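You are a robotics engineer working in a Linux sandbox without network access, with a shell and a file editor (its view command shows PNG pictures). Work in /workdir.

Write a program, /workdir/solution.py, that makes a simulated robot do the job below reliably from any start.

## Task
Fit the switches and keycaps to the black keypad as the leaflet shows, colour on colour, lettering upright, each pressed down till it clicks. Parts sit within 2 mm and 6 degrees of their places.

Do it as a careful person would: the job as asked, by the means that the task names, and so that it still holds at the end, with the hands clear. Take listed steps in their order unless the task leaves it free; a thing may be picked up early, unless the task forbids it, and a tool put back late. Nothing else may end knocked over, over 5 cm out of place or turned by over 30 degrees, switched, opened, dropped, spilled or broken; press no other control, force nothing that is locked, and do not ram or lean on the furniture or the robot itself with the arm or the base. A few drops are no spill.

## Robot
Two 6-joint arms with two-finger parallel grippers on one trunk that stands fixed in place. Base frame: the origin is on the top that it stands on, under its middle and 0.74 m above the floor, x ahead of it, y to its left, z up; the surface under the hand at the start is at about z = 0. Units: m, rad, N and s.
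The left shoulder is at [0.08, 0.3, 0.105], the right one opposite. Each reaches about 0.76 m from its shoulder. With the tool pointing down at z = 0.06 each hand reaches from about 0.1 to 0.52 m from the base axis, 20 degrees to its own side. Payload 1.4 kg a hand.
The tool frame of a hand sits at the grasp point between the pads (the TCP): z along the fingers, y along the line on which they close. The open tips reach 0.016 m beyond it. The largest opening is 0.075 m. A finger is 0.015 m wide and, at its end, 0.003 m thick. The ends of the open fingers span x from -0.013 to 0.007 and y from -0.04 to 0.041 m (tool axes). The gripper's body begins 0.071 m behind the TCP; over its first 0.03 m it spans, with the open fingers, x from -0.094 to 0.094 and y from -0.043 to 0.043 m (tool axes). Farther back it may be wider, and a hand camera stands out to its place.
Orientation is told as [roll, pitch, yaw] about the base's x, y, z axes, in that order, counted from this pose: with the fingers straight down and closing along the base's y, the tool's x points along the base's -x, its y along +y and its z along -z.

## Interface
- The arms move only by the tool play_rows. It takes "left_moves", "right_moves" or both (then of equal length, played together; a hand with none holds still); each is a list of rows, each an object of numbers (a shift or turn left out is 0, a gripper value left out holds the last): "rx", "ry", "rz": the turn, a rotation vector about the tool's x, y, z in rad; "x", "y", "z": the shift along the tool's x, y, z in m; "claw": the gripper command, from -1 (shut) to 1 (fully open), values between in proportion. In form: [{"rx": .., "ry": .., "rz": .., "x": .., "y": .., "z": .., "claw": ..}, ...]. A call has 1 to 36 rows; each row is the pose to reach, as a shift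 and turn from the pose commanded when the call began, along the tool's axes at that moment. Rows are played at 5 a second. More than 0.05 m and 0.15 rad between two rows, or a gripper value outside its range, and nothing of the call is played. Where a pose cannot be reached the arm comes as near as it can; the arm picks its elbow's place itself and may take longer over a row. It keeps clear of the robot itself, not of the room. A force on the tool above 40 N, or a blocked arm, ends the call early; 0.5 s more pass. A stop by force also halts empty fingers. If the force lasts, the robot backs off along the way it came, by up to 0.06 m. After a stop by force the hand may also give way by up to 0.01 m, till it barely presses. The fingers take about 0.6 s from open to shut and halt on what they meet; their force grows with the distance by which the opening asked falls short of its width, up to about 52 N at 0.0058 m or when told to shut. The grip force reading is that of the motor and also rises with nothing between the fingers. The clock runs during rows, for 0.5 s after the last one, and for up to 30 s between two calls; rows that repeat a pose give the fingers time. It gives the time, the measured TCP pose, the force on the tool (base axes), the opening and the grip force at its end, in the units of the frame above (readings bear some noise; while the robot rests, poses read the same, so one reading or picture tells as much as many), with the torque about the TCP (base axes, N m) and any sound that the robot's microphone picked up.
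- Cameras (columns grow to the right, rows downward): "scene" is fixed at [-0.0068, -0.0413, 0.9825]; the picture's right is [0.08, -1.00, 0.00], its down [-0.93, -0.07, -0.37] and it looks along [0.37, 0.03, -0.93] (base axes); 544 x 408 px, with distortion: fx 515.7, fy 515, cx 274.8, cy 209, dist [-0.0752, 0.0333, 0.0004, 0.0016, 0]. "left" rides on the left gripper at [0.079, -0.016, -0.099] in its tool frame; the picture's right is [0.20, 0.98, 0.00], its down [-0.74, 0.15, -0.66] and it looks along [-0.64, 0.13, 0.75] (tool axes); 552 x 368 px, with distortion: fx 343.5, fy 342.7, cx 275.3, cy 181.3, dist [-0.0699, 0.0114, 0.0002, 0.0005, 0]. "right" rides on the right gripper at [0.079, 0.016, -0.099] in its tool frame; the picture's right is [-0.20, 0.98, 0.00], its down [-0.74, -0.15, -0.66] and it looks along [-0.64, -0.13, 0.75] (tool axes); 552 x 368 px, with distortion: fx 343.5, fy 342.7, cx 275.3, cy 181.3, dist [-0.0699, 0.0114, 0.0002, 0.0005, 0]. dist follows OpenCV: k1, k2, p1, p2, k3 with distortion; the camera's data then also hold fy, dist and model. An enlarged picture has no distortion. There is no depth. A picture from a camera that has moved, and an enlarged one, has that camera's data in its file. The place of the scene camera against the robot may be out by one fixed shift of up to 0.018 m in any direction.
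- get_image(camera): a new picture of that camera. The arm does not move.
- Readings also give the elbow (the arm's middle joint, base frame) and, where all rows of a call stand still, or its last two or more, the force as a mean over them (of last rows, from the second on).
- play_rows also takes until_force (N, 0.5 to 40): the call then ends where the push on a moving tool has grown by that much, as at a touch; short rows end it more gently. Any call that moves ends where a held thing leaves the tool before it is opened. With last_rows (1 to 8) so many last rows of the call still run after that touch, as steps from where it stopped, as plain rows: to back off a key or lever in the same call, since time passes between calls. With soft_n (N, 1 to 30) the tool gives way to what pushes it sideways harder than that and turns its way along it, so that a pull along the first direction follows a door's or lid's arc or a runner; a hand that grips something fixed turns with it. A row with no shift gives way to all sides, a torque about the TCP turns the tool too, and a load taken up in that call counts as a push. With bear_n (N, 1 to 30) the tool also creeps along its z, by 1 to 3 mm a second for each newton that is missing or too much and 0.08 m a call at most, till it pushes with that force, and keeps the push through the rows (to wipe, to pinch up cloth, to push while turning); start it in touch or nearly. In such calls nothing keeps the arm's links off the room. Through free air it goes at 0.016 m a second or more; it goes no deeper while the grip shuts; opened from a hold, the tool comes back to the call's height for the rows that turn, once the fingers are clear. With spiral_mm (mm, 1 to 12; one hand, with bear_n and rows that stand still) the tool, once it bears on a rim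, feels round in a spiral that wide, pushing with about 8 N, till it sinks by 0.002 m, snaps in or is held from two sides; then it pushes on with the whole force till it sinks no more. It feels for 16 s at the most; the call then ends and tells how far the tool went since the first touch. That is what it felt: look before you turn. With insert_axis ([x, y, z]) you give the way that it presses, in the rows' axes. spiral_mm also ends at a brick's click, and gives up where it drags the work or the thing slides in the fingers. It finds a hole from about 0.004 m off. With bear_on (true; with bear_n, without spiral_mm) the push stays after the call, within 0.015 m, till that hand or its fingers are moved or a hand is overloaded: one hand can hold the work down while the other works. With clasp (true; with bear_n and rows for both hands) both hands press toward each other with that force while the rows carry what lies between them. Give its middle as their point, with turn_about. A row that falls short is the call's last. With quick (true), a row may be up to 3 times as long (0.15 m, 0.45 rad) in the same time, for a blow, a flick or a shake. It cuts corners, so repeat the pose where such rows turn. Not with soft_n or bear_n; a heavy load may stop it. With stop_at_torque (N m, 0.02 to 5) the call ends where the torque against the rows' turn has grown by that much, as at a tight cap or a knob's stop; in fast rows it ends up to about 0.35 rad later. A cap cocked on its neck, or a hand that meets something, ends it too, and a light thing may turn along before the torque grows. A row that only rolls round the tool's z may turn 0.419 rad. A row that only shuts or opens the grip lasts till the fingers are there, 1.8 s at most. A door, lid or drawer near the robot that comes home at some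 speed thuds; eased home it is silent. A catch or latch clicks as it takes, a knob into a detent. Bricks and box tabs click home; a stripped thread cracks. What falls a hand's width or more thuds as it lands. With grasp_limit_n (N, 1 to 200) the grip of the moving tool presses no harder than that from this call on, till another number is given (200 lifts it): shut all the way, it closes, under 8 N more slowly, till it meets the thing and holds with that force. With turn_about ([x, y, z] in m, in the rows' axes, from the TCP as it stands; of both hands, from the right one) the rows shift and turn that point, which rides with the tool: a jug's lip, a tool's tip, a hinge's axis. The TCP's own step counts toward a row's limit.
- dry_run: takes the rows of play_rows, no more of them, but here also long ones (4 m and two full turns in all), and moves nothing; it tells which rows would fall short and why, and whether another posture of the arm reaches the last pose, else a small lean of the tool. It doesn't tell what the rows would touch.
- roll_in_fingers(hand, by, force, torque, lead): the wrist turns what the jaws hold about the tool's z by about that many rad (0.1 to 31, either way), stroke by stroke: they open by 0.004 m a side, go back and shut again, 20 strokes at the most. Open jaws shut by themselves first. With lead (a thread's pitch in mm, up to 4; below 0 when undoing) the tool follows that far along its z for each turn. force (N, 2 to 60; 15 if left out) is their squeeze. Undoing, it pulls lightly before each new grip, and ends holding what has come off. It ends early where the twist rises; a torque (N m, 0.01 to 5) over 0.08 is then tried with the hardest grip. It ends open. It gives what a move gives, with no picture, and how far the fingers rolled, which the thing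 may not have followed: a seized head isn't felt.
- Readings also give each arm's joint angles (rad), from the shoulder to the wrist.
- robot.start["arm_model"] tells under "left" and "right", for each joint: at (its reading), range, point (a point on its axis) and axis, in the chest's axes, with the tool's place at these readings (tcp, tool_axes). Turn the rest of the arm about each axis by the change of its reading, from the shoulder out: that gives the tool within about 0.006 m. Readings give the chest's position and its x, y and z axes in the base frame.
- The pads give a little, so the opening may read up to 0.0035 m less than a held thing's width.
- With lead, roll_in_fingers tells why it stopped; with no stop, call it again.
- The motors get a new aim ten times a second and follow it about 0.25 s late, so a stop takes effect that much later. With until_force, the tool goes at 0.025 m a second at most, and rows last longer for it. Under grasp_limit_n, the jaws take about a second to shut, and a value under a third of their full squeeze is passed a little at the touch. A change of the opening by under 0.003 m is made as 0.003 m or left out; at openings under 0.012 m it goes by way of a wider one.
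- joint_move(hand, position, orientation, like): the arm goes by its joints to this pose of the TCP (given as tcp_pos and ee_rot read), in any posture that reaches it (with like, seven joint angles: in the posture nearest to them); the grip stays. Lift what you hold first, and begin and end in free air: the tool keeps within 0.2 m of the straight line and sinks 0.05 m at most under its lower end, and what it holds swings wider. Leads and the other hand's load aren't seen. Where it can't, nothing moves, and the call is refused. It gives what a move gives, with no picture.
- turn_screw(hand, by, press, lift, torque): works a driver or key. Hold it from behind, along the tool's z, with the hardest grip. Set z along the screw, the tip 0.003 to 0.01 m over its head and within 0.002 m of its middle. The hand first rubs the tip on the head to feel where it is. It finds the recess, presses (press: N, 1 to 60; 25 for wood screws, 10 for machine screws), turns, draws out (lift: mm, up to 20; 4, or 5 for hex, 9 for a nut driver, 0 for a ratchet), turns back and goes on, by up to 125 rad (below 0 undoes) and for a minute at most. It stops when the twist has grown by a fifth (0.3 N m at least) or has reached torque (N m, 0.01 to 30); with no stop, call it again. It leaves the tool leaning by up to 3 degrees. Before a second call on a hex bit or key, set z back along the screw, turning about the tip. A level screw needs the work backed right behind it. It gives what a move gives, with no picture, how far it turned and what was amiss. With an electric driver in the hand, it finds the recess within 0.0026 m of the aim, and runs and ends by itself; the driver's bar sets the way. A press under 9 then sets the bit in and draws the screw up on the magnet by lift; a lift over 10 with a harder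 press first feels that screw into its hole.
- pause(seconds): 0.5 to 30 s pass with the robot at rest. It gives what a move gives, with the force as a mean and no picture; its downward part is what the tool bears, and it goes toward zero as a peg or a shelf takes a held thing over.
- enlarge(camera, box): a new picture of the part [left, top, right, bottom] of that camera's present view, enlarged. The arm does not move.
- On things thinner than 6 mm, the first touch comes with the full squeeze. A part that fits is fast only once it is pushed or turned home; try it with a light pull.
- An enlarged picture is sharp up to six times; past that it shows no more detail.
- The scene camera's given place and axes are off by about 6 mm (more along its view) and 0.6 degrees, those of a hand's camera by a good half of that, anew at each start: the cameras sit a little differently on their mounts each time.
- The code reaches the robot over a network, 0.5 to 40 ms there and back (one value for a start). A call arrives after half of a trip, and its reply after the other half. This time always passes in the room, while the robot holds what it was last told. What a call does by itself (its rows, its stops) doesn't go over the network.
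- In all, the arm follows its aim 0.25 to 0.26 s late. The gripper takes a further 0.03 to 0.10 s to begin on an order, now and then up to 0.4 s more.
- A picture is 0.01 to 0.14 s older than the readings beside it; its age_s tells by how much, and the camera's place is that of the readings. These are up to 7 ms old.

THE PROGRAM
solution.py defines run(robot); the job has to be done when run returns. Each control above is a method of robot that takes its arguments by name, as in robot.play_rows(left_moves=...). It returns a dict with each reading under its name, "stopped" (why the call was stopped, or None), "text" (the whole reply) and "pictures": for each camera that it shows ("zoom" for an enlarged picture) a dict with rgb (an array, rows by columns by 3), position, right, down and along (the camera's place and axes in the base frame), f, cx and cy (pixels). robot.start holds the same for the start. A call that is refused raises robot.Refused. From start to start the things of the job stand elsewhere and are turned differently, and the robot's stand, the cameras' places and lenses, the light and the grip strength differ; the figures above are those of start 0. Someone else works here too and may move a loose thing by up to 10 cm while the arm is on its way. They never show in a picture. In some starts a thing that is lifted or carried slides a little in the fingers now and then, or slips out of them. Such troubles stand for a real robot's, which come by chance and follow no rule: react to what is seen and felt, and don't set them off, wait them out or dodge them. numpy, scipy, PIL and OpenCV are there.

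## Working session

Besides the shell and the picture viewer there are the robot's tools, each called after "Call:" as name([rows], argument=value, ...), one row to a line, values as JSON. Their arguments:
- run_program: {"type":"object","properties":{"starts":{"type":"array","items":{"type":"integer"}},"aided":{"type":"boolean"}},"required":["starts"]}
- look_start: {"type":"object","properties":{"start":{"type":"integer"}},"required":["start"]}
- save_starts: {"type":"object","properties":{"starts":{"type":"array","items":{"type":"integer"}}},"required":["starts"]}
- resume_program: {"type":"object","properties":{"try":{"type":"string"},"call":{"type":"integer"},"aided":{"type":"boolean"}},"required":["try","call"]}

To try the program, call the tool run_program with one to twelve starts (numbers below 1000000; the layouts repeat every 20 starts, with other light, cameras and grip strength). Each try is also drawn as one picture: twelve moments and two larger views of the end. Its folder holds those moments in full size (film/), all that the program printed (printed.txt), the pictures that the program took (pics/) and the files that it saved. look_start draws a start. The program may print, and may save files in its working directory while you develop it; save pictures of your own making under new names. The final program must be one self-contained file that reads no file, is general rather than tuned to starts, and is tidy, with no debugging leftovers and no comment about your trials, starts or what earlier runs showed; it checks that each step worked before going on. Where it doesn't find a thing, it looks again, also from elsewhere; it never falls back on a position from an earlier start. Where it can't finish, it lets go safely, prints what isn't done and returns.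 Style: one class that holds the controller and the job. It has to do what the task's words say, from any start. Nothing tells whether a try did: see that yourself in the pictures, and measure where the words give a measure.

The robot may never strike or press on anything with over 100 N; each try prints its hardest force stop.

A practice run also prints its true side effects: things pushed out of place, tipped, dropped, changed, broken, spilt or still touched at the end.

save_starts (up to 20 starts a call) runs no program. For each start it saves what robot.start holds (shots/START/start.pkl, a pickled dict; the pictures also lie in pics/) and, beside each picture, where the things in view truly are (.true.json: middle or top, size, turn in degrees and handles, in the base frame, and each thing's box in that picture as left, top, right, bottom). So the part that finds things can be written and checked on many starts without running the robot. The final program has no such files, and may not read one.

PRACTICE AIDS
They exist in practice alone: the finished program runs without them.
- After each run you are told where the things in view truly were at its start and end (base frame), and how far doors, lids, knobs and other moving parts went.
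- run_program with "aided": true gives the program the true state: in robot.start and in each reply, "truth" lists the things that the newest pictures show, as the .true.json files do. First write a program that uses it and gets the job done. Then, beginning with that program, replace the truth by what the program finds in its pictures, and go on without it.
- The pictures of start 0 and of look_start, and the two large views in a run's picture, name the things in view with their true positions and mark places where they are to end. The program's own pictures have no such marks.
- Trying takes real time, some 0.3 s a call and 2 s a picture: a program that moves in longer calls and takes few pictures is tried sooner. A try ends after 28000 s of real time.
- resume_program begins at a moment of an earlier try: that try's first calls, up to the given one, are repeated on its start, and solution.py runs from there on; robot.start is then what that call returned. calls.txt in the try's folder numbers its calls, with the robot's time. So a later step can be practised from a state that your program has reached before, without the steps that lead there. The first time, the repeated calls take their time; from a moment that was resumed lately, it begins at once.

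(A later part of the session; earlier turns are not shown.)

```bash
cd /workdir && sed -n 420,760p core.py
```

```text
def inverse(arm, tool):
    """Joint readings for a stack of tool poses, with the elbow up; NaN where out of reach."""
    base, normal, bend, roll = arm.points[0], arm.axes[1], arm.axes[4], arm.axes[5]
    ahead = np.cross(normal, Z)
    plane = ahead - 1j * Z
    wrist = arm.points[4] + bend * (bend @ (arm.points[5] - arm.points[4]))
    shoulder, elbow, forearm, centre = (np.vstack([arm.points[1:4], wrist]) - base) @ plane
    motion = tool @ inv(arm.tool)
    target = (motion @ np.r_[wrist, 1])[..., :3] - base
    swing = np.arctan2(target @ normal, target @ ahead)
    unswing = frame(turn=-np.multiply.outer(swing, Z))[..., :3, :3]
    rest, target = unswing @ motion[..., :3, :3], (unswing @ target[..., None])[..., 0]
    pitch = np.angle((np.cross(normal, rest @ roll) @ plane) / (np.cross(normal, roll) @ plane))
    span = target @ plane - (centre - forearm) * np.exp(1j * pitch) - shoulder
    upper, lower = elbow - shoulder, forearm - elbow
    cosine = (abs(span) ** 2 - abs(upper) ** 2 - abs(lower) ** 2) / (2 * abs(upper * lower))
    fold = np.arccos(np.clip(cosine, -1, 1)) - np.angle(lower / upper)
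    lift = np.angle(span / (upper + lower * np.exp(1j * fold)))
    rest = frame(turn=-np.multiply.outer(pitch, normal))[..., :3, :3] @ rest
    wag = np.arctan2(rest @ roll @ np.cross(bend, roll), rest @ roll @ roll)
    spin = np.arctan2(bend @ rest @ np.cross(bend, roll), bend @ rest @ bend)
    joints = arm.home + np.stack([swing * arm.axes[0, 2], lift, fold, pitch - lift - fold, wag, spin], axis=-1)
    return np.where(abs(cosine)[..., None] < 1, joints, np.nan)


def leeway(arm, joints):
    """Angle to the nearest joint limit; negative where there is no posture."""
    room = np.minimum(joints - arm.limits[:, 0], arm.limits[:, 1] - joints).min(-1)
    return np.nan_to_num(room, nan=-1.0)


# ---------------------------------------------------------------- the job

SQUEEZE = 20.0          # N
HOVER = 24 * MM         # from where a grip or a place is approached
PLAY = 4 * MM           # between an open finger and the part
REGRIP = 4.0            # the cost of one more grip, against those of awkward ones
AREA = np.array([(0.09, -0.72), (0.64, 0.48)])   # corners of the area that the hands keep to


class KeypadJob:
    """Controls the two arms and does the job."""

    def __init__(self, robot):
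        self.robot = robot
        self.readings, self.tools = {}, {}
        self.take_readings(robot.start)
        self.arms = [self.describe_arm(side) for side in ('right', 'left')]
        self.parts = [Record(kind=kind, colour=colour, name=f'{colour} {kind}', pose=None, lettered=False, seated=False)
                      for kind in KINDS for colour in HUES]
        self.keypad, self.sockets, self.board = None, {}, 0.006
        self.nests, self.views = [], []

    # ------------------------------------------------------------ the arms

    def describe_arm(self, side):
        start = self.robot.start
        model, chest, lens = start['arm_model'][side], np.array(start['chest position']), start['pictures'][side]
        axes = np.array(model['axis'])[JOINTS]
        tool = frame(chest + model['tcp'], Rotation.from_matrix(np.transpose(model['tool_axes'])).as_rotvec())
        mount = inv(self.tools[side]) @ camera_pose(lens)
        arm = Record(side=side, home=np.array(model['at'])[JOINTS], limits=np.array(model['range'])[JOINTS],
                      points=chest + np.array(model['point'])[JOINTS], axes=axes / norm(axes, axis=1)[:, None],
                      tool=tool, lens=lens, mount=mount, camera=inv(TIPS) @ mount,
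                      offsets=np.zeros(6), tips=TIPS, command=None, part=None, held=None,
                      sag=np.array([0, -0.006, 0, 0, 0, 0]), slack=np.array([6, 15, 14, 10, 9, 8]) * 0.001)
        arm.park = self.posture(arm, frame((0.24, 1.15 * arm.points[0, 1], 0.14)) @ DOWN)
        return arm

    def call(self, control, **arguments):
        reply = getattr(self.robot, control)(**arguments)
        self.take_readings(reply)
        return reply

    def take_readings(self, reply):
        self.readings.update(reply)
        for side in ('right', 'left'):
            if side + '_tcp_pos' in reply:
                turn = Rotation.from_euler('xyz', reply[side + '_ee_rot']).as_rotvec()
                self.tools[side] = frame(reply[side + '_tcp_pos'], turn) @ DOWN

    def joints(self, arm):
        return inverse(arm, self.tools[arm.side])

    def opening(self, arm):
        return self.readings[arm.side + '_opening']

    def hand(self, arm, joints=None):
        """Where the hand truly is at these joint readings, or now."""
        return forward(arm, (self.joints(arm) if joints is None else joints) + arm.offsets) @ arm.tips

    def posture(self, arm, hand):
        return inverse(arm, hand @ inv(arm.tips)) - arm.offsets

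    def jacobian(self, arm, joints):
        return offset(self.hand(arm, joints + 1e-4 * np.eye(6)), self.hand(arm, joints)).T / 1e-4

    def hold_still(self, arm):
        """Commands the arm to where it is, so that its command is known."""
        arm.command = self.joints(arm) + arm.sag
        tool = forward(arm, arm.command)
        self.call('joint_move', hand=arm.side, position=tool[:3, 3].tolist(),
                  orientation=Rotation.from_matrix((tool @ DOWN)[:3, :3]).as_euler('xyz').tolist(),
                  like=self.readings[arm.side + '_joint angles'])

    def play(self, arm, commands):
        """Sends joint commands as rows and returns the replies' text."""
        commands = np.vstack([arm.command, np.clip(commands, *(arm.limits + (0.005, -0.005)).T)])
        tools = forward(arm, commands)
        steps = offset(tools[1:], tools[:-1])
        counts = np.maximum(norm(steps[:, :3], axis=1) / 0.042, norm(steps[:, 3:], axis=1) / 0.135).astype(int) + 1
        commands = np.vstack([np.linspace(a, b, n + 1)[1:] for a, b, n in zip(commands, commands[1:], counts)])
        text = ''
        for chunk in np.split(commands, range(36, len(commands), 36)):
            rows = offset(inv(forward(arm, arm.command)) @ forward(arm, chunk), np.eye(4))
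            moves = [dict(zip(('x', 'y', 'z', 'rx', 'ry', 'rz'), row)) for row in rows.tolist()]
            reply = self.call('play_rows', **{arm.side + '_moves': moves})
            arm.command, text = chunk[-1], text + reply['text']
            if reply['stopped']:
                self.hold_still(arm)
                raise RuntimeError(f'the {arm.side} arm was stopped: {reply["stopped"]}')
        return text

    def follow(self, arm, path):
        """Follows a joint path, commanding each joint ahead by what its friction holds it back."""
        start = self.joints(arm)
        behind = np.vstack([start, start, start, path])[:len(path)]
        way = np.clip((path - behind) / 0.001, -1, 1)
        self.play(arm, np.vstack([start + arm.sag + way[0] * arm.slack, path + arm.sag + way * arm.slack]))
        lead = arm.command - self.joints(arm) - arm.sag
        surplus = np.where(abs(way[-1]) == 1, np.clip(lead - way[-1] * arm.slack, -0.004, 0.004), 0)
        arm.sag = arm.sag + 0.15 * surplus
        arm.slack = arm.slack + 0.15 * surplus * way[-1]

    def glide(self, arm, hand, step=4 * MM):
        """Moves the hand along a straight line."""
        start = self.hand(arm)
        change = offset(hand, start)
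        count = int(max(norm(change[:3]) / step, norm(change[3:]) / 0.05)) + 2
        path = self.posture(arm, np.array([nudged(start, change * k / count) for k in range(1, count + 1)]))
        if leeway(arm, path).min() < 0:
            raise RuntimeError(f'the {arm.side} arm is at the end of its reach')
        self.follow(arm, path)

    def align(self, arm, hand, tolerance):
        """Corrects the hand's pose till the readings agree with it."""
        for _ in range(8):
            error = offset(hand, self.hand(arm))
            if norm(error[:3]) < tolerance and norm(error[3:]) < 0.02:
                break
            self.glide(arm, hand, step=MM)

    def set_opening(self, arm, opening):
        claw = float(np.clip(opening / 0.0375 - 1, -1, 1))
        self.call('play_rows', **{arm.side + '_moves': [{'claw': claw}]}, grasp_limit_n=SQUEEZE)

    # ------------------------------------------------------------ keeping clear of things

    def hand_points(self, arm, opening):
        finger = FINGER_WIRE + Y * opening / 2
        return np.vstack([finger, finger * (1, -1, 1), BODY_WIRE, apply(arm.camera, corners(CAMERA))])

    def height_map(self, arm, margin, without=()):
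        """Height of what is in the arm's way, in cells of 1 mm, each thing widened by the margin."""
        things = [s.points for pose in self.nests for s in moved(NEST, pose)]
        things += [] if self.keypad is None else [s.points for s in moved(KEYPAD + LEAFLET, self.keypad)]
        things += [apply(part.pose, corners(KINDS[part.kind].shape)) for part in self.parts
                   if part.pose is not None and part.name not in without]
        things += [apply(self.hand(other, other.park), self.hand_points(other, 0.11))
                   for other in self.arms if other is not arm]
        heights = np.full(np.round((AREA[1] - AREA[0]) / MM).astype(int), self.board, np.float32)
        for points in sorted(things, key=lambda points: points[:, 2].max()):
            outline = cv2.convexHull(np.round((points[:, :2] - AREA[0]) / MM).astype(np.int32)[:, ::-1].copy())
            cv2.fillConvexPoly(heights, outline, float(points[:, 2].max()))
            cv2.polylines(heights, [outline], True, float(points[:, 2].max()), round(2 * margin / MM))
        heights[[0, -1]] = heights[:, [0, -1]] = 1.0
        return heights

    @staticmethod
    def clearance(heights, poses, points):
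        """Least height of the points over the map at each pose; those far from the fingertips count lower."""
        cells = np.float32((frame(np.r_[MM / 2 - AREA[0], 0]) @ poses)[..., :3, :] / MM)
        x, y, z = np.moveaxis(cells @ np.float32(np.c_[points, np.ones(len(points))].T), -2, 0)
        below = heights[x.astype(np.int32).clip(0, len(heights) - 1), y.astype(np.int32).clip(0, len(heights.T) - 1)]
        return (z * MM - below - np.float32(0.03 * norm(points, axis=1))).min(-1)

    def travel(self, arm, goal):
        """Goes to a posture by the joints, lifted from the shoulder no more than things on the way need."""
        for other in self.arms:
            if other is not arm and abs(self.joints(other) - other.park).max() > 0.1:
                self.move_over(other, other.park)
        self.move_over(arm, goal)

    def move_over(self, arm, goal):
        start, heights = self.joints(arm), self.height_map(arm, 12 * MM)
        points = self.hand_points(arm, self.opening(arm))
        if arm.part:
            points = np.vstack([points, apply(arm.held, corners(KINDS[arm.part.kind].shape))])
        lifts = np.outer(np.arange(0, 0.7, 0.02), -np.eye(6)[1])
        for stops in ((start, goal), (start, arm.park, goal)):
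            path = np.vstack([np.linspace(a, b, int(abs(b - a).max() / 0.03) + 2) for a, b in zip(stops, stops[1:])])
            clear = self.clearance(heights, self.hand(arm, path[:, None] + lifts), points) > 9 * MM
            if clear.any(1).all():
                break
        else:
            raise RuntimeError(f'the {arm.side} arm finds no free way')
        lift = gaussian_filter1d(maximum_filter1d(clear.argmax(1) * 1.0, 9), 2)[:, None] * lifts[1]
        path = np.vstack([start, path + lift, goal])
        hands = self.hand(arm, path)
        steps = offset(hands[1:], hands[:-1])
        length = np.r_[0, np.cumsum(np.maximum(norm(steps[:, :3], axis=1) / 0.03, norm(steps[:, 3:], axis=1) / 0.11))]
        share = np.linspace(0, 1, int(1.3 * length[-1]) + 4)[1:]
        marks = length[-1] * (share - 0.6 * np.sin(2 * np.pi * share) / (2 * np.pi)) 
        self.follow(arm, np.transpose([np.interp(marks, length, column) for column in path.T]))

    # ------------------------------------------------------------ looking

    def picture(self, arm, point=None, width=None):
        """An undistorted, white-balanced picture: the whole view, or that width around a point."""
        size = np.array(arm.lens['rgb'].shape[1::-1])
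        corner, window = np.zeros(2), size
        if point is not None:
            x, y, depth = apply(inv(self.hand(arm) @ arm.camera), point)
            focal = arm.lens['f'] / max(depth, 0.05)
            window = size * np.clip(focal * width / size[0], 1 / 6, 1)
            corner = np.clip((arm.lens['cx'] + focal * x, arm.lens['cy'] + focal * y) - window / 2, 0, size - window)
        area = np.r_[corner, corner + window].astype(int).tolist()
        zoom = self.call('enlarge', camera=arm.side, box=area)['pictures']['zoom']
        self.tools[arm.side] = camera_pose(zoom) @ inv(arm.mount)
        hand, rgb = self.hand(arm), np.float32(zoom['rgb'])
        grey = rgb.mean(2)
        plain = (np.ptp(rgb, axis=2) < 0.25 * rgb.max(2)) & (grey > 30) & (grey < 240)
        if plain.any():
            rgb /= np.median(rgb[plain] / grey[plain, None], axis=0)
        return Record(rgb=rgb, value=rgb.max(2), f=zoom['f'], centre=np.array([zoom['cx'], zoom['cy']]),
                      pose=hand @ arm.camera, hand=moved(fingers(self.opening(arm)) + BODY, hand))

    def viewpoints(self, arm, point, distance):
        """Postures that show the point above the fingertips, and the hand's poses there."""
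        hands = product(turned(Z, np.arange(-180, 180, 15)), turned(Y, [-30, -15, 0, 15, 30]), DOWN)
        sight = np.array([0, -0.26, 0.965]) * distance
        hands[:, :3, 3] = point - (hands @ arm.camera @ np.r_[sight, 1])[:, :3]
        joints = self.posture(arm, hands)
        room = self.clearance(self.height_map(arm, 25 * MM), hands, self.hand_points(arm, 0.075))
        good = (leeway(arm, joints) > 0.1) & (room > 0.035) & (hands[:, 0, 3] > 0.17)
        return joints[good], hands[good]

    def look_at(self, arm, point, distance, yaw=0):
        """Brings the point into view, with the hand turned about that way; tells whether it can."""
        joints, hands = self.viewpoints(arm, point, distance)
        if len(joints):
            self.travel(arm, joints[norm(offset(hands, turned(Z, yaw) @ DOWN)[:, 3:], axis=1).argmin()])
        return len(joints) > 0

    def nearer_arm(self, point):
        return min(self.arms, key=lambda arm: norm(arm.points[0] - point))

    def find_camera(self, arm):
        """Finds where the camera sits on the hand from how it sees the fingers."""
        self.set_opening(arm, 0.045)
        results = []
        for yaw in (0, -25, 25):
            self.move_over(arm, self.posture(arm, self.hand(arm, arm.park) @ turned(Z, yaw)))
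            picture = self.picture(arm, apply(self.hand(arm), Z * -0.012), 0.085)
            result = fit(picture, fingers(self.opening(arm)), self.hand(arm), search=0.009, hiding=[], firmness=500)
            results.append((result.score, inv(result.pose) @ picture.pose))
            if result.score > 0.6:
                break
        arm.camera = max(results, key=lambda result: result[0])[1]
        self.set_opening(arm, 0.005)

    def sight_keypad(self, arm, picture):
        """Adds a view of the keypad to those that calibrate the arms; tells whether there was one."""
        result = find_keypad(picture, self.board + CASE_HEIGHT)
        if result.score < 0.5:
            return False
        self.views.append((arm, self.joints(arm), arm.camera @ inv(picture.pose) @ result.pose))
        self.sockets = dict(zip(result.colours, SOCKETS * MM))
        self.calibrate(result.pose)
        return True

    def calibrate(self, keypad):
        """Chooses joint offsets, hand poses and a level keypad that agree with all views of it."""
        def misfit(values):
            self.keypad = frame(values[24:27], values[27] * Z)
            errors = [values[:12] / 0.03, values[12:24] / np.tile(np.repeat([0.0015, 0.008], 3), 2),
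                      [(values[26] - 0.024) / 0.002]]
            for k, arm in enumerate(self.arms):
                arm.offsets = values[6 * k:6 * k + 6]
                arm.tips = TIPS @ frame(*values[12 + 6 * k:18 + 6 * k].reshape(2, 3))
                views = [view[1:] for view in self.views if view[0] is arm]
                if views:
                    joints, seen = map(np.array, zip(*views))
                    errors.append(offset(self.hand(arm, joints) @ seen, self.keypad) / np.repeat([0.0008, 0.006], 3))
            return np.concatenate([np.ravel(error) for error in errors])

        guess = np.r_[np.zeros(24), keypad[:3, 3], np.arctan2(keypad[1, 0], keypad[0, 0])]
        rough = least_squares(misfit, guess, x_scale=0.01, max_nfev=6).x
        misfit(least_squares(misfit, rough, x_scale=0.01, loss='soft_l1', f_scale=2, max_nfev=8).x)
        self.board = self.keypad[2, 3] - CASE_HEIGHT

    def search_keypad(self):
        for yaw, x in ((0, 0.31), (40, 0.34), (-40, 0.28)):
            for y in (-0.13, -0.22, -0.04, -0.31, 0.05, -0.4, 0.14, 0.23):
                point = np.array([x, y, self.board])
                arm = self.nearer_arm(point)
                if self.look_at(arm, point, 0.27, yaw) and self.sight_keypad(arm, self.picture(arm, point, 0.28)):
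                    return
        raise RuntimeError('the keypad was not found')

    def calibrate_arm(self, arm):
        """Looks at the keypad from postures that differ as much as they can."""
        point = apply(self.keypad, X * SOCKETS[2] * MM)
        choices = np.empty((0, 6))
        for distance in (0.19, 0.24, 0.3, 0.36, 0.42):
            if len(choices) < 30:
                choices = np.vstack([choices, self.viewpoints(arm, point, distance)[0]])
        self.set_opening(arm, 0.075)
        chosen = [self.joints(arm)]
        for _ in range(8):
            gaps = norm((choices[:, None] - chosen) * (2, 2, 2, 1.5, 1.5, 1), axis=2).min(1)
            chosen.append(choices[gaps.argmax()])
        for joints in sorted(chosen[1:], key=lambda joints: joints[5]):
            self.travel(arm, joints)
            point = apply(self.keypad, X * SOCKETS[2] * MM)
            for width in (0.15, 0.24):
                if self.sight_keypad(arm, self.picture(arm, point, width)):
                    break

    def on_board(self, place):
        x, y, _ = apply(inv(self.keypad), place)
        return abs(x) < 0.5 and -0.2 < y < 0.18

    def on_keypad(self, place, margin=0.0):
        return (abs(apply(inv(self.keypad), place)[:2]) < np.array([0.072, 0.032]) + margin).all()

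    def examine(self, arm, colour, place):
        """Takes a close picture of a coloured thing and notes which part it is and how it lies."""
        picture = self.picture(arm, place, 0.055)
```

```bash
cd /workdir && sed -n 760,1030p core.py; cat tail.py e6.py ld.py
```

```text
        picture = self.picture(arm, place, 0.055)
        near = [blob for blob in blobs(picture, colour_mask(picture, colour), place[2])
                if blob.area > 30 and norm(np.cross(blob.place - place, rays(picture, blob.pixel))) < 0.018]
        if not near:
            return None
        blob = max(near, key=lambda blob: blob.area)
        loose = {part.kind: part for part in self.parts
                 if part.colour == colour and not part.seated and part is not arm.part}
        results = [recognise(picture, blob, kind, colour) for kind in KINDS]
        result = max(results, key=lambda result: result.score)
        if result.score < 0.4 or result.kind not in loose:
            return None
        part, pose = loose[result.kind], result.pose
        lettered = read_letter(picture, pose, colour) if part.kind == 'cap' and tilt(pose) < 45 else None
        part.lettered = lettered is not None
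        if part.lettered:
            part.pose = fit(picture, CAP + LETTER, lettered, colour).pose
        else:
            part.pose = min(pose @ turned(Z, [0, 90, 180, 270]), key=lambda pose: pose[2, 0])
        return part

    def scan(self, arm):
        """Examines whatever coloured thing the camera shows on the board that is not yet known."""
        picture = self.picture(arm)
        for colour in HUES:
            for blob in blobs(picture, colour_mask(picture, colour), self.board + 0.008):
                known = any(part.colour == colour and part.pose is not None
                            and norm(part.pose[:2, 3] - blob.place[:2]) < 0.02 for part in self.parts)
                if (not known and not blob.cut and 40 < blob.area < 700 and self.on_board(blob.place)
                        and not self.on_keypad(blob.place, 0.01)):
                    self.examine(arm, colour, blob.place)
        return picture

    def find_nests(self, arm, picture):
        """Notes the dark square frames on the board, which the fingers have to avoid."""
        ground = cv2.morphologyEx(cv2.blur(picture.value, (3, 3)), cv2.MORPH_CLOSE, np.ones((51, 51), np.uint8))
        dark = cv2.morphologyEx(np.uint8(picture.value < 0.8 * ground), cv2.MORPH_OPEN, np.ones((2, 2), np.uint8))
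        for blob in blobs(picture, dark, self.board + 0.005):
            if (not blob.cut and 220 < blob.area < 1300 and self.on_board(blob.place) and not self.on_keypad(blob.place)
                    and all(norm(nest[:2, 3] - blob.place[:2]) > 0.02 for nest in self.nests)):
                guess = frame(blob.place - 0.005 * Z - self.keypad[:3, 3]) @ self.keypad
                result = fit(self.picture(arm, blob.place, 0.06), NEST, guess, search=0.009, firmness=300)
                if result.score > 0.45:
                    self.nests.append(result.pose)

    def survey(self, yaw=0):
        for arm in self.arms:
            self.set_opening(arm, 0.005)
        for x in np.linspace(-0.39, 0.39, 7):
            point = apply(self.keypad, (x, -0.01, -CASE_HEIGHT))
            arm = self.nearer_arm(point)
            if self.look_at(arm, point, 0.3, yaw):
                self.find_nests(arm, self.scan(arm))

    def locate(self, part):
        """Makes sure that the part's pose is known, looking round from other sides till it is."""
        for yaw in (0, 50, -50, 90):
            if part.pose is None:
                self.survey(yaw)
            elif part.kind == 'cap' and tilt(part.pose) < 45 and not part.lettered:
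                place, part.pose = part.pose[:3, 3], None
                arm = self.nearer_arm(place)
                if self.look_at(arm, place, 0.2, yaw):
                    self.examine(arm, part.colour, place)
            else:
                return
        if part.pose is None:
            raise RuntimeError('it was not found')

    def measure_held(self, arm):
        """Measures how the part sits in the fingers."""
        part = arm.part
        shape = KINDS[part.kind].shape + (LETTER if part.lettered else [])
        picture = self.picture(arm, apply(self.hand(arm) @ arm.held, 0.003 * Z), 0.045)
        hand, best = self.hand(arm), Record(score=0.0)
        for lean in (0, -10, 10, -22, 22):
            result = fit(picture, shape, hand @ turned(Y, lean) @ arm.held, part.colour, search=0.004)
            best = result if result.score > best.score else best
            if best.score > 0.7:
                break
        if best.score < 0.4:
            raise RuntimeError('it is not seen in the fingers')
        arm.held = inv(hand) @ best.pose

    def measure_keypad(self, arm, place):
        """The keypad's pose as seen from here, which takes in what the calibration misses."""
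        picture = self.picture(arm, place, 0.11)
        hiding = picture.hand + [s for part in self.parts if part.seated for s in moved(KINDS[part.kind].shape, part.pose)]
        if arm.part:
            hiding += moved(KINDS[arm.part.kind].shape, self.hand(arm) @ arm.held)
        result = fit(picture, PRINT, self.keypad, search=0.004, hiding=hiding, firmness=100)
        if result.score < 0.5:
            raise RuntimeError('the keypad is not seen where it should be')
        return result.pose

    # ------------------------------------------------------------ choosing grips and places

    def grip_costs(self, arm, part, poses, hands, without):
        """How awkward it is to hold the part at each pose by each grip; infinite where it cannot be done."""
        hands = poses[:, None] @ hands
        costs = np.full(hands.shape[:2], np.inf)
        index = np.argwhere((hands[..., 2, 2] < -0.6) & (abs(hands[..., 2, 1]) < 0.4))
        hands = hands[tuple(index.T)]
        room = leeway(arm, self.posture(arm, raised(hands, [[0], [HOVER]]))).min(0)
        index, hands, room = index[room > 0.04], hands[room > 0.04], room[room > 0.04]
        points = self.hand_points(arm, KINDS[part.kind].width[1] + 2 * PLAY)
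        near, far = (self.clearance(self.height_map(arm, margin, without), hands, points) for margin in (MM, 6 * MM))
        costs[tuple(index.T)] = (np.interp(room, (0.04, 0.2), (2, 0)) + 1.5 * (far < MM) + 1 + hands[:, 2, 2]
                                 + np.interp(near, (-6 * MM, MM, 1.5 * MM, 3 * MM), (200, 40, 1.5, 0), left=np.inf))
        return costs

    def goals(self, part, keypad):
        """The poses in which the part is home."""
        home = keypad @ frame((self.sockets[part.colour], 0, KINDS[part.kind].seat))
        return home @ turned(Z, [0, 90, 180, 270] if part.kind == 'switch' else [0])

    def seat_costs(self, arm, part, hands):
        """Like grip_costs at the goals, where the fingers must close across the row and stand nearly upright."""
        goals = self.goals(part, self.keypad)
        costs = self.grip_costs(arm, part, goals, hands, [p.name for p in self.parts if p.seated or p is part])
        placed = inv(self.keypad) @ goals[:, None] @ hands
        lean = 180 - tilt(placed)
        return np.where((abs(placed[..., 1, 1]) > 0.9) & (lean < 24) & (costs < 10), costs + lean / 12, np.inf)

    def perches(self, part):
        """Poses on free places of the board in which the part may be put down."""
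        heights = self.height_map(None, 30 * MM, [part.name])
        across, along = np.meshgrid(np.arange(-0.36, 0.37, 0.01), np.arange(-0.1, 0.11, 0.01))
        places = apply(self.keypad, np.c_[across.ravel(), along.ravel(), np.full(along.size, -CASE_HEIGHT)])
        places = places[self.clearance(heights, frame(places), np.zeros((1, 3))) > -MM]
        chosen = {norm(places[:, :2] - (0.26, y), axis=1).argmin() for y in np.arange(-0.36, 0.25, 0.09)}
        kind = KINDS[part.kind]
        rests = [raised(pose, -apply(pose, corners(kind.shape))[:, 2].min()) for pose in turned(Y, kind.perches)]
        return product(frame(places[sorted(chosen)]), turned(Z, np.arange(0, 360, 30)), rests)

    def plan(self, part):
        """The cost of getting the part home from each grip of each arm, and from each perch."""
        kind, perches = KINDS[part.kind], self.perches(part)
        finish = np.array([self.seat_costs(arm, part, kind.grips.poses).min(0) for arm in self.arms])
        holds = np.array([self.grip_costs(arm, part, perches, kind.grips.poses, [part.name]) for arm in self.arms])
        detour = 3 * sum(norm(perches[:, :3, 3] - pose[:3, 3], axis=1) for pose in (part.pose, self.keypad))
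        from_grip = finish
        for _ in range(4):
            from_perch = REGRIP + detour + (holds + kind.grips.costs + from_grip[:, None]).min((0, 2))
            from_grip = np.minimum(finish, (holds + from_perch[:, None]).min(1))
        return Record(perches=perches, from_perch=from_perch, from_grip=from_grip)

    def choose_grip(self, part, plan):
        """The arm and the hand's pose that take the part best."""
        grips = KINDS[part.kind].grips
        hands = part.pose @ grips.poses
        costs = plan.from_grip + grips.costs + [
            self.grip_costs(arm, part, part.pose[None], grips.poses, [part.name])[0]
            + 0.7 * (norm(offset(raised(hands, HOVER), self.hand(arm)) / np.repeat([0.012, 0.06], 3), axis=1) > 1)
            for arm in self.arms]
        if not costs.min() < 45:
            raise RuntimeError('no grip on it leads to its socket')
        arm, grip = np.unravel_index(costs.argmin(), costs.shape)
        return self.arms[arm], hands[grip]

    # ------------------------------------------------------------ handling the parts

    def pick_up(self, part, plan):
        """Grips and lifts the part and returns the arm that holds it."""
        narrow, wide = KINDS[part.kind].width
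        arm, hand = self.choose_grip(part, plan)
        for _ in range(3):
            self.set_opening(arm, wide + 2 * PLAY)
            self.travel(arm, self.posture(arm, raised(hand, HOVER)))
            place, part.pose = apply(part.pose, 0.003 * Z), None
            if self.examine(arm, part.colour, place) is not part:
                self.scan(arm)
            if part.pose is None:
                raise RuntimeError('it is no longer where it was')
            arm, hand = self.choose_grip(part, plan)
            error = offset(raised(hand, HOVER), self.hand(arm))
            if norm(error[:3]) < 0.012 and norm(error[3:]) < 0.12:
                break
        else:
            raise RuntimeError('the hand did not come over it')
        self.glide(arm, raised(hand, HOVER - 0.008))
        self.glide(arm, hand)
        self.align(arm, hand, 0.7 * MM)
        self.set_opening(arm, 0)
        pose, part.pose = part.pose, None
        if not narrow - 3.5 * MM < self.opening(arm) < wide + 1.5 * MM:
            raise RuntimeError('the fingers did not close on it')
        arm.part, arm.held = part, inv(self.hand(arm)) @ pose
        self.glide(arm, raised(hand, HOVER))
        self.measure_held(arm)
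        return arm

    def let_go(self, arm):
        """Takes the push off the part, opens the fingers and lifts them clear."""
        part, hand = arm.part, self.hand(arm)
        self.play(arm, [self.joints(arm) + arm.sag])
        self.set_opening(arm, KINDS[part.kind].width[1] + 2 * PLAY)
        part.pose, arm.part = hand @ arm.held, None
        self.glide(arm, raised(hand, HOVER))

    def put_down(self, arm, plan):
        """Sets the part on the perch from which it gets home best."""
        part = arm.part
        costs = plan.from_perch + self.grip_costs(arm, part, plan.perches, inv(arm.held)[None], [part.name])[:, 0]
        if np.isinf(costs.min()):
            raise RuntimeError('there is no place to put it down')
        pose = plan.perches[costs.argmin()]
        self.travel(arm, self.posture(arm, raised(pose @ inv(arm.held), HOVER)))
        self.measure_held(arm)
        hand = pose @ inv(arm.held)
        self.glide(arm, raised(hand, 4 * MM))
        self.align(arm, raised(hand, 4 * MM), 1.2 * MM)
        self.glide(arm, raised(hand, -2.5 * MM), step=MM)
        self.let_go(arm)
        place, part.pose = apply(part.pose, 0.003 * Z), None
        self.examine(arm, part.colour, place)

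    def press(self, arm, hand):
        """Pushes straight down to that pose, harder and harder, and tells whether something clicked."""
        joints = self.posture(arm, hand)
        yielding = self.jacobian(arm, joints).T @ np.r_[-Z, np.cross(arm.held[:3, 3] @ hand[:3, :3].T, -Z)] / STIFFNESS
        for low, high in ((0, 8), (8, 16), (16, 24), (24, 32)):
            if 'click' in self.play(arm, joints + arm.sag + np.outer(np.linspace(low, high, 4), yielding)):
                return True
        return False

    def seat(self, arm):
        """Lines the part up over its socket and presses it home."""
        part = arm.part
        kind = KINDS[part.kind]
        index = self.seat_costs(arm, part, inv(arm.held)[None]).argmin()
        goal, above = self.goals(part, self.keypad)[index], kind.entry - kind.seat + 2 * MM
        self.travel(arm, self.posture(arm, raised(goal @ inv(arm.held), HOVER)))
        for look in range(4):
            self.measure_held(arm)
            goal = self.goals(part, self.measure_keypad(arm, goal[:3, 3]))[index]
            hand = goal @ inv(arm.held)
            error = offset(raised(goal, above), self.hand(arm) @ arm.held)
            if norm(error[:2]) < 0.5 * MM and abs(error[2]) < 1.5 * MM and norm(error[3:]) < 0.025:
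                break
            self.glide(arm, raised(hand, above))
            self.align(arm, raised(hand, above), 0.4 * MM)
        self.glide(arm, hand, step=MM)
        clicked = self.press(arm, hand)
        self.let_go(arm)
        part.seated = clicked

    def fit_part(self, part):
        """Takes the part through as many grips as it needs."""
        for _ in range(5):
            self.locate(part)
            plan = self.plan(part)
            arm = self.pick_up(part, plan)
            if (part.lettered or part.kind == 'switch') and self.seat_costs(arm, part, inv(arm.held)[None]).min() < np.inf:
                return self.seat(arm)
            self.put_down(arm, plan)

    def prepare(self):
        for arm in self.arms:
            self.hold_still(arm)
            self.find_camera(arm)
        self.search_keypad()
        for arm in self.arms:
            self.calibrate_arm(arm)
        self.survey()


# ================= dev only =================
import pickle, time, os, traceback
np.set_printoptions(precision=2, suppress=True, linewidth=170)
LOG, FITS = [], []
def overlay(picture, shape, pose, hiding=None):
    im = np.clip(picture.rgb[..., ::-1], 0, 255).astype(np.uint8).copy()
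    pts = contour(picture, shape, pose, picture.hand if hiding is None else hiding)[0]
    for u in project(picture, pose, pts): cv2.circle(im, tuple(int(v) for v in u * 16), 10, (255, 0, 255), -1, shift=4)
    return im
def ypr(T): return np.r_[T[:3, 3] * 1e3, tilt(T), np.degrees(np.arctan2(T[1, 0], T[0, 0])) if tilt(T) < 8 else np.degrees(np.arctan2(T[1, 2], T[0, 2]))]
def mmdeg(e): return np.r_[e[:3] * 1e3, np.degrees(e[3:])]
_fit = fit
def fit(picture, shape, pose, colour=None, **k):
    r = _fit(picture, shape, pose, colour, **k)
    FITS.append((picture.n, shape, pose, colour, k, r)); return r
PICS = {}
class Dev(KeypadJob):
    def call(self, control, **a):
        r = super().call(control, **a)
        LOG.append(dict(name=control, args=a, reply={k: v for k, v in r.items() if k != 'pictures'}, cmd=[None if x.command is None else x.command.copy() for x in self.arms]))
        extra = [l for l in r['text'].split('\n') if l and not l.startswith(('time_s', 'left', 'right', 'chest')) and control != 'enlarge']
        if extra or r.get('stopped'): print('  #%d' % len(LOG), control, r.get('stopped'), extra)
        return r
    def picture(self, arm, point=None, width=None):
        p = super().picture(arm, point, width); p.n = len(LOG); p.side = arm.side; p.q = self.joints(arm)
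        PICS[p.n] = Record(**{**vars(p), 'rgb': np.clip(p.rgb, 0, 255).astype(np.uint8), 'value': None}); return p
    def dump(self):
        pickle.dump(dict(log=LOG, fits=FITS, pics=PICS, state=self.state()), open('log.pkl', 'wb'))
    def state(self): return {k: v for k, v in vars(self).items() if k not in ('robot', 'readings')}
    def report(self):
        for a in self.arms:
            e = np.array([mmdeg(offset(self.hand(a, q) @ s, self.keypad)) for b, q, s in self.views if b is a])
            print(a.side, 'views', len(e), 'rms', np.sqrt((e ** 2).mean(0)), 'off', np.degrees(a.offsets), 'tips', mmdeg(offset(inv(TIPS) @ a.tips, np.eye(4))), 'slack', a.slack * 1e3, 'sag', a.sag * 1e3)
        print('keypad', ypr(self.keypad), list(self.sockets))
        print('nests', [apply(inv(self.keypad), n[:3, 3]).round(4).tolist() for n in self.nests])
        for p in self.parts: print(p.name, None if p.pose is None else ypr(p.pose), p.lettered)
def run(robot):
    job = Dev(robot); t = time.time()
    try:
        job.prepare(); job.report()
    except Exception: traceback.print_exc(file=__import__('sys').stdout)
    finally: job.dump(); print('real', time.time() - t, 'cpu', time.process_time())
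import os; os.environ['OMP_NUM_THREADS']='1'; os.environ['OPENBLAS_NUM_THREADS']='1'
exec(open('/workdir/core.py').read()+open('/workdir/tail.py').read())
import glob,sys,json
def load(d):
    D=pickle.load(open(glob.glob('/workdir/runs/%s*/log.pkl'%d)[0],'rb'))
    for p in D['pics'].values(): p.rgb=p.rgb.astype(np.float32); p.value=p.rgb.max(2)
    return D
def sheet(ims,name='a',cols=4,sc=0.75):
    ims=[cv2.resize(cv2.resize(i,(552,368)),None,fx=sc,fy=sc,interpolation=cv2.INTER_AREA) for i in ims]
    while len(ims)%cols: ims.append(ims[0]*0)
    cv2.imwrite('/workdir/v/%s.png'%name,np.vstack([np.hstack(ims[i:i+cols]) for i in range(0,len(ims),cols)]))
def label(im,t): cv2.putText(im,t,(4,20),0,0.7,(0,255,255),2); return im
def best(D,ns=None):
    out=[]
    for n,p in D['pics'].items():
        if ns is not None and n not in ns: continue
        fs=[f for f in D['fits'] if f[0]==n]
        if fs:
            f=max(fs,key=lambda f:f[5].score*(0.5 if len(f[1])==5 else 1)); out.append(label(overlay(p,f[1],f[5].pose,f[4].get('hiding')),'%d %.2f'%(n,f[5].score)))
        else: out.append(label(p.rgb[...,::-1].astype(np.uint8).copy(),str(n)))
    return out
```

```bash
cd /workdir && cat kc2.py; cat e7.py; cat dims.py | head -80
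```

```text
exec(open('ld.py').read())
def links(arm,q):
    L=frame(arm.points,(q-arm.home)[...,None]*arm.axes)@frame(-arm.points); T=[np.broadcast_to(np.eye(4),L[:,0].shape)]
    for k in range(6): T.append(T[-1]@L[:,k])
    return T
def grav(arm,q):
    T=links(arm,q); P=[(T[k]@np.r_[arm.points[k],1])[:,:3] for k in range(6)]; A=[T[k][:,:3,:3]@arm.axes[k] for k in range(6)]
    tool=T[6]@arm.tool; ms=[(1,1.4,(P[1]+P[2])/2),(2,1.0,(P[2]+P[3])/2),(3,0.4,(P[3]+P[4])/2),(4,0.4,P[5]),(5,0.6,(tool@[-0.04,0,-0.08,1])[:,:3])]
    return np.array([sum(m*9.81*(A[j]*np.cross(c-P[j],-Z)).sum(1) for k,m,c in ms if k>=j) for j in range(6)]).T
for d,kp in(('015_start5',(0.345,-0.13)),('015_start7',(0.345,-0.08))):
    D=load(d); job=Dev.__new__(Dev); vars(job).update(D['state']); V=job.views[1:]; ex=np.array(job.extra)
    for arm in job.arms:
        k=[i for i,v in enumerate(V) if v[0] is arm]; q=np.array([V[i][1] for i in k]); S=np.array([V[i][2] for i in k]); g=grav(arm,q); e=np.tanh(ex[k]/0.004)
        K=frame((*kp,0.024))@turned(Z,-90); dist=norm((inv(arm.camera)@S)[:,:3,3],axis=1)
        def res(x,on):
            m=lambda n,a,b:x[a:b]*(n in on)
            qq=q+x[:6]+m('sag',12,18)*g+m('gsign',18,24)*np.tanh(g/0.1)+m('dir',24,30)*e+m('gain',30,36)*(q-q.mean(0))
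            C=inv(arm.camera)@S; C[:,:3,3]*=1+m('scale',36,37)
            E=offset(frame(m('base',37,40),m('base',40,43))@forward(arm,qq)@TIPS@frame(x[6:9],x[9:12])@arm.camera@C,K)
            return np.r_[(E/np.repeat([.0005,.004],3)).ravel(),x[:6]/.04,x[6:9]/.003,x[9:12]/.01,x[12:18]/.01,x[18:30]/.005,x[30:]/.01]
        print(d,arm.side,len(q),'grav range',g.min(0),g.max(0))
        for on in([],['sag'],['gsign'],['dir'],['gain'],['scale'],['base'],['sag','gsign'],['sag','gsign','dir'],['sag','gsign','dir','gain','scale','base']):
            r=least_squares(res,np.zeros(43),args=(on,),x_scale=.01,max_nfev=10); E=r.fun[:6*len(q)].reshape(-1,6)*np.repeat([.5,.229],3)
            sl=dict(sag=slice(12,18),gsign=slice(18,24),dir=slice(24,30),gain=slice(30,36),scale=slice(36,37),base=slice(37,43))
            print('  %-22s'%'+'.join(o[:3] for o in on),np.sqrt((E**2).mean(0)),*([(r.x[sl[o]]*1e3).round(1) for o in on] if len(on)<4 else []))
def run(robot):
    job = Dev(robot); t = time.time(); rng = np.random.default_rng(0)
    try:
        for arm in job.arms: job.hold_still(arm); job.find_camera(arm)
        arm = job.arms[0]; np.set_printoptions(precision=1)
        job.travel(arm, job.posture(arm, frame((0.33, -0.12, 0.08)) @ turned(Z, 90) @ DOWN))
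        def show(tag): print('%-8s' % tag, 'q', (job.joints(arm) - q0) * 1e3, 'lead', (arm.command - job.joints(arm)) * 1e3)
        q0 = job.joints(arm); sg = np.array([1, -1, 1, -1, 1, 1.])
        for d in (1, -1):
            job.play(arm, np.linspace(arm.command, q0 + d * sg * 0.06, 5)[1:]); show('ramp')
            for i in range(5): job.call('pause', seconds=0.5 if i < 4 else 3); show('pause')
            for i in range(7): job.play(arm, [arm.command + d * sg * 0.0015]); show('step')
            job.call('pause', seconds=2); show('pause')
        job.search_keypad(); job.extra = []
        for arm in job.arms:
            job.set_opening(arm, 0.075); point = apply(job.keypad, X * SOCKETS[2] * MM)
            C = np.vstack([job.viewpoints(arm, point + d, r)[0] for r in (0.18, 0.23, 0.3, 0.38) for d in (0 * X, 0.03 * Y)])
            C = C[rng.permutation(len(C))[:26]]
            while len(C):
                k = norm(C - job.joints(arm), axis=1).argmin(); job.travel(arm, C[k]); C = np.delete(C, k, 0)
                if job.sight_keypad(arm, job.picture(arm, apply(job.keypad, X * SOCKETS[2] * MM), 0.15)): job.extra.append(arm.command - job.joints(arm))
        np.set_printoptions(precision=2); job.report()
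    except Exception: traceback.print_exc(file=__import__('sys').stdout)
    finally: job.dump(); print('real', time.time() - t, 'cpu', time.process_time())
exec(open('vis0.py').read())
Z=[[p for p in loadpics(d) if p['kind']=='zoom' and p['f']>1500] for d in('runs/008_start0','runs/009_start0','runs/009_start2')]
print([len(z) for z in Z])
sw=[(p,23) for p in Z[0][:4]]+[(p,2) for p in Z[1][3:6]+Z[2][4:7]]
cp=[(p,46) for p in Z[1][:3]+Z[2][:4]]
ims=[]
for pics,make,d,tilt in((sw,switch,SW,102),(cp,cap,CAP,0)):
    views=[]
    for p,hue in pics:
        ch=channels(p,hue); Rs=[p['T'][:3,:3].T@rv([0,0,a])@rv([np.radians(tilt),0,0]) for a in np.radians(np.arange(0,360,10))]
        if tilt==0:
            y=[t for t in p['e']['reply']['truth'] if t['name']=='yellow keycap'][0]['yaw']; Rs=[p['T'][:3,:3].T@rv([0,0,np.radians(y)])]
        s,T=init(p,ch,make(d),Rs,0.17); T,q,rms=track(p,ch,make(d),T); views.append(dict(p=p,ch=ch,T=T))
    d=bundle(views,make,d,8); print({k:round(float(v),2) for k,v in d.items()})
    for v in views:
        W=v['p']['T']@v['T']; print('q %.2f rms %.2f'%(v['q'],v['rms']),W[:3,3].round(4),'tilt %.1f'%np.degrees(np.arccos(W[2,2])))
    ims+=[draw(v['p'],make(d),v['T'],2)[50:-50,200:-200] for v in views[1:4]]
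cv2.imwrite('v/a.png',np.vstack([np.hstack(ims[:3]),np.hstack(ims[3:])]))
```

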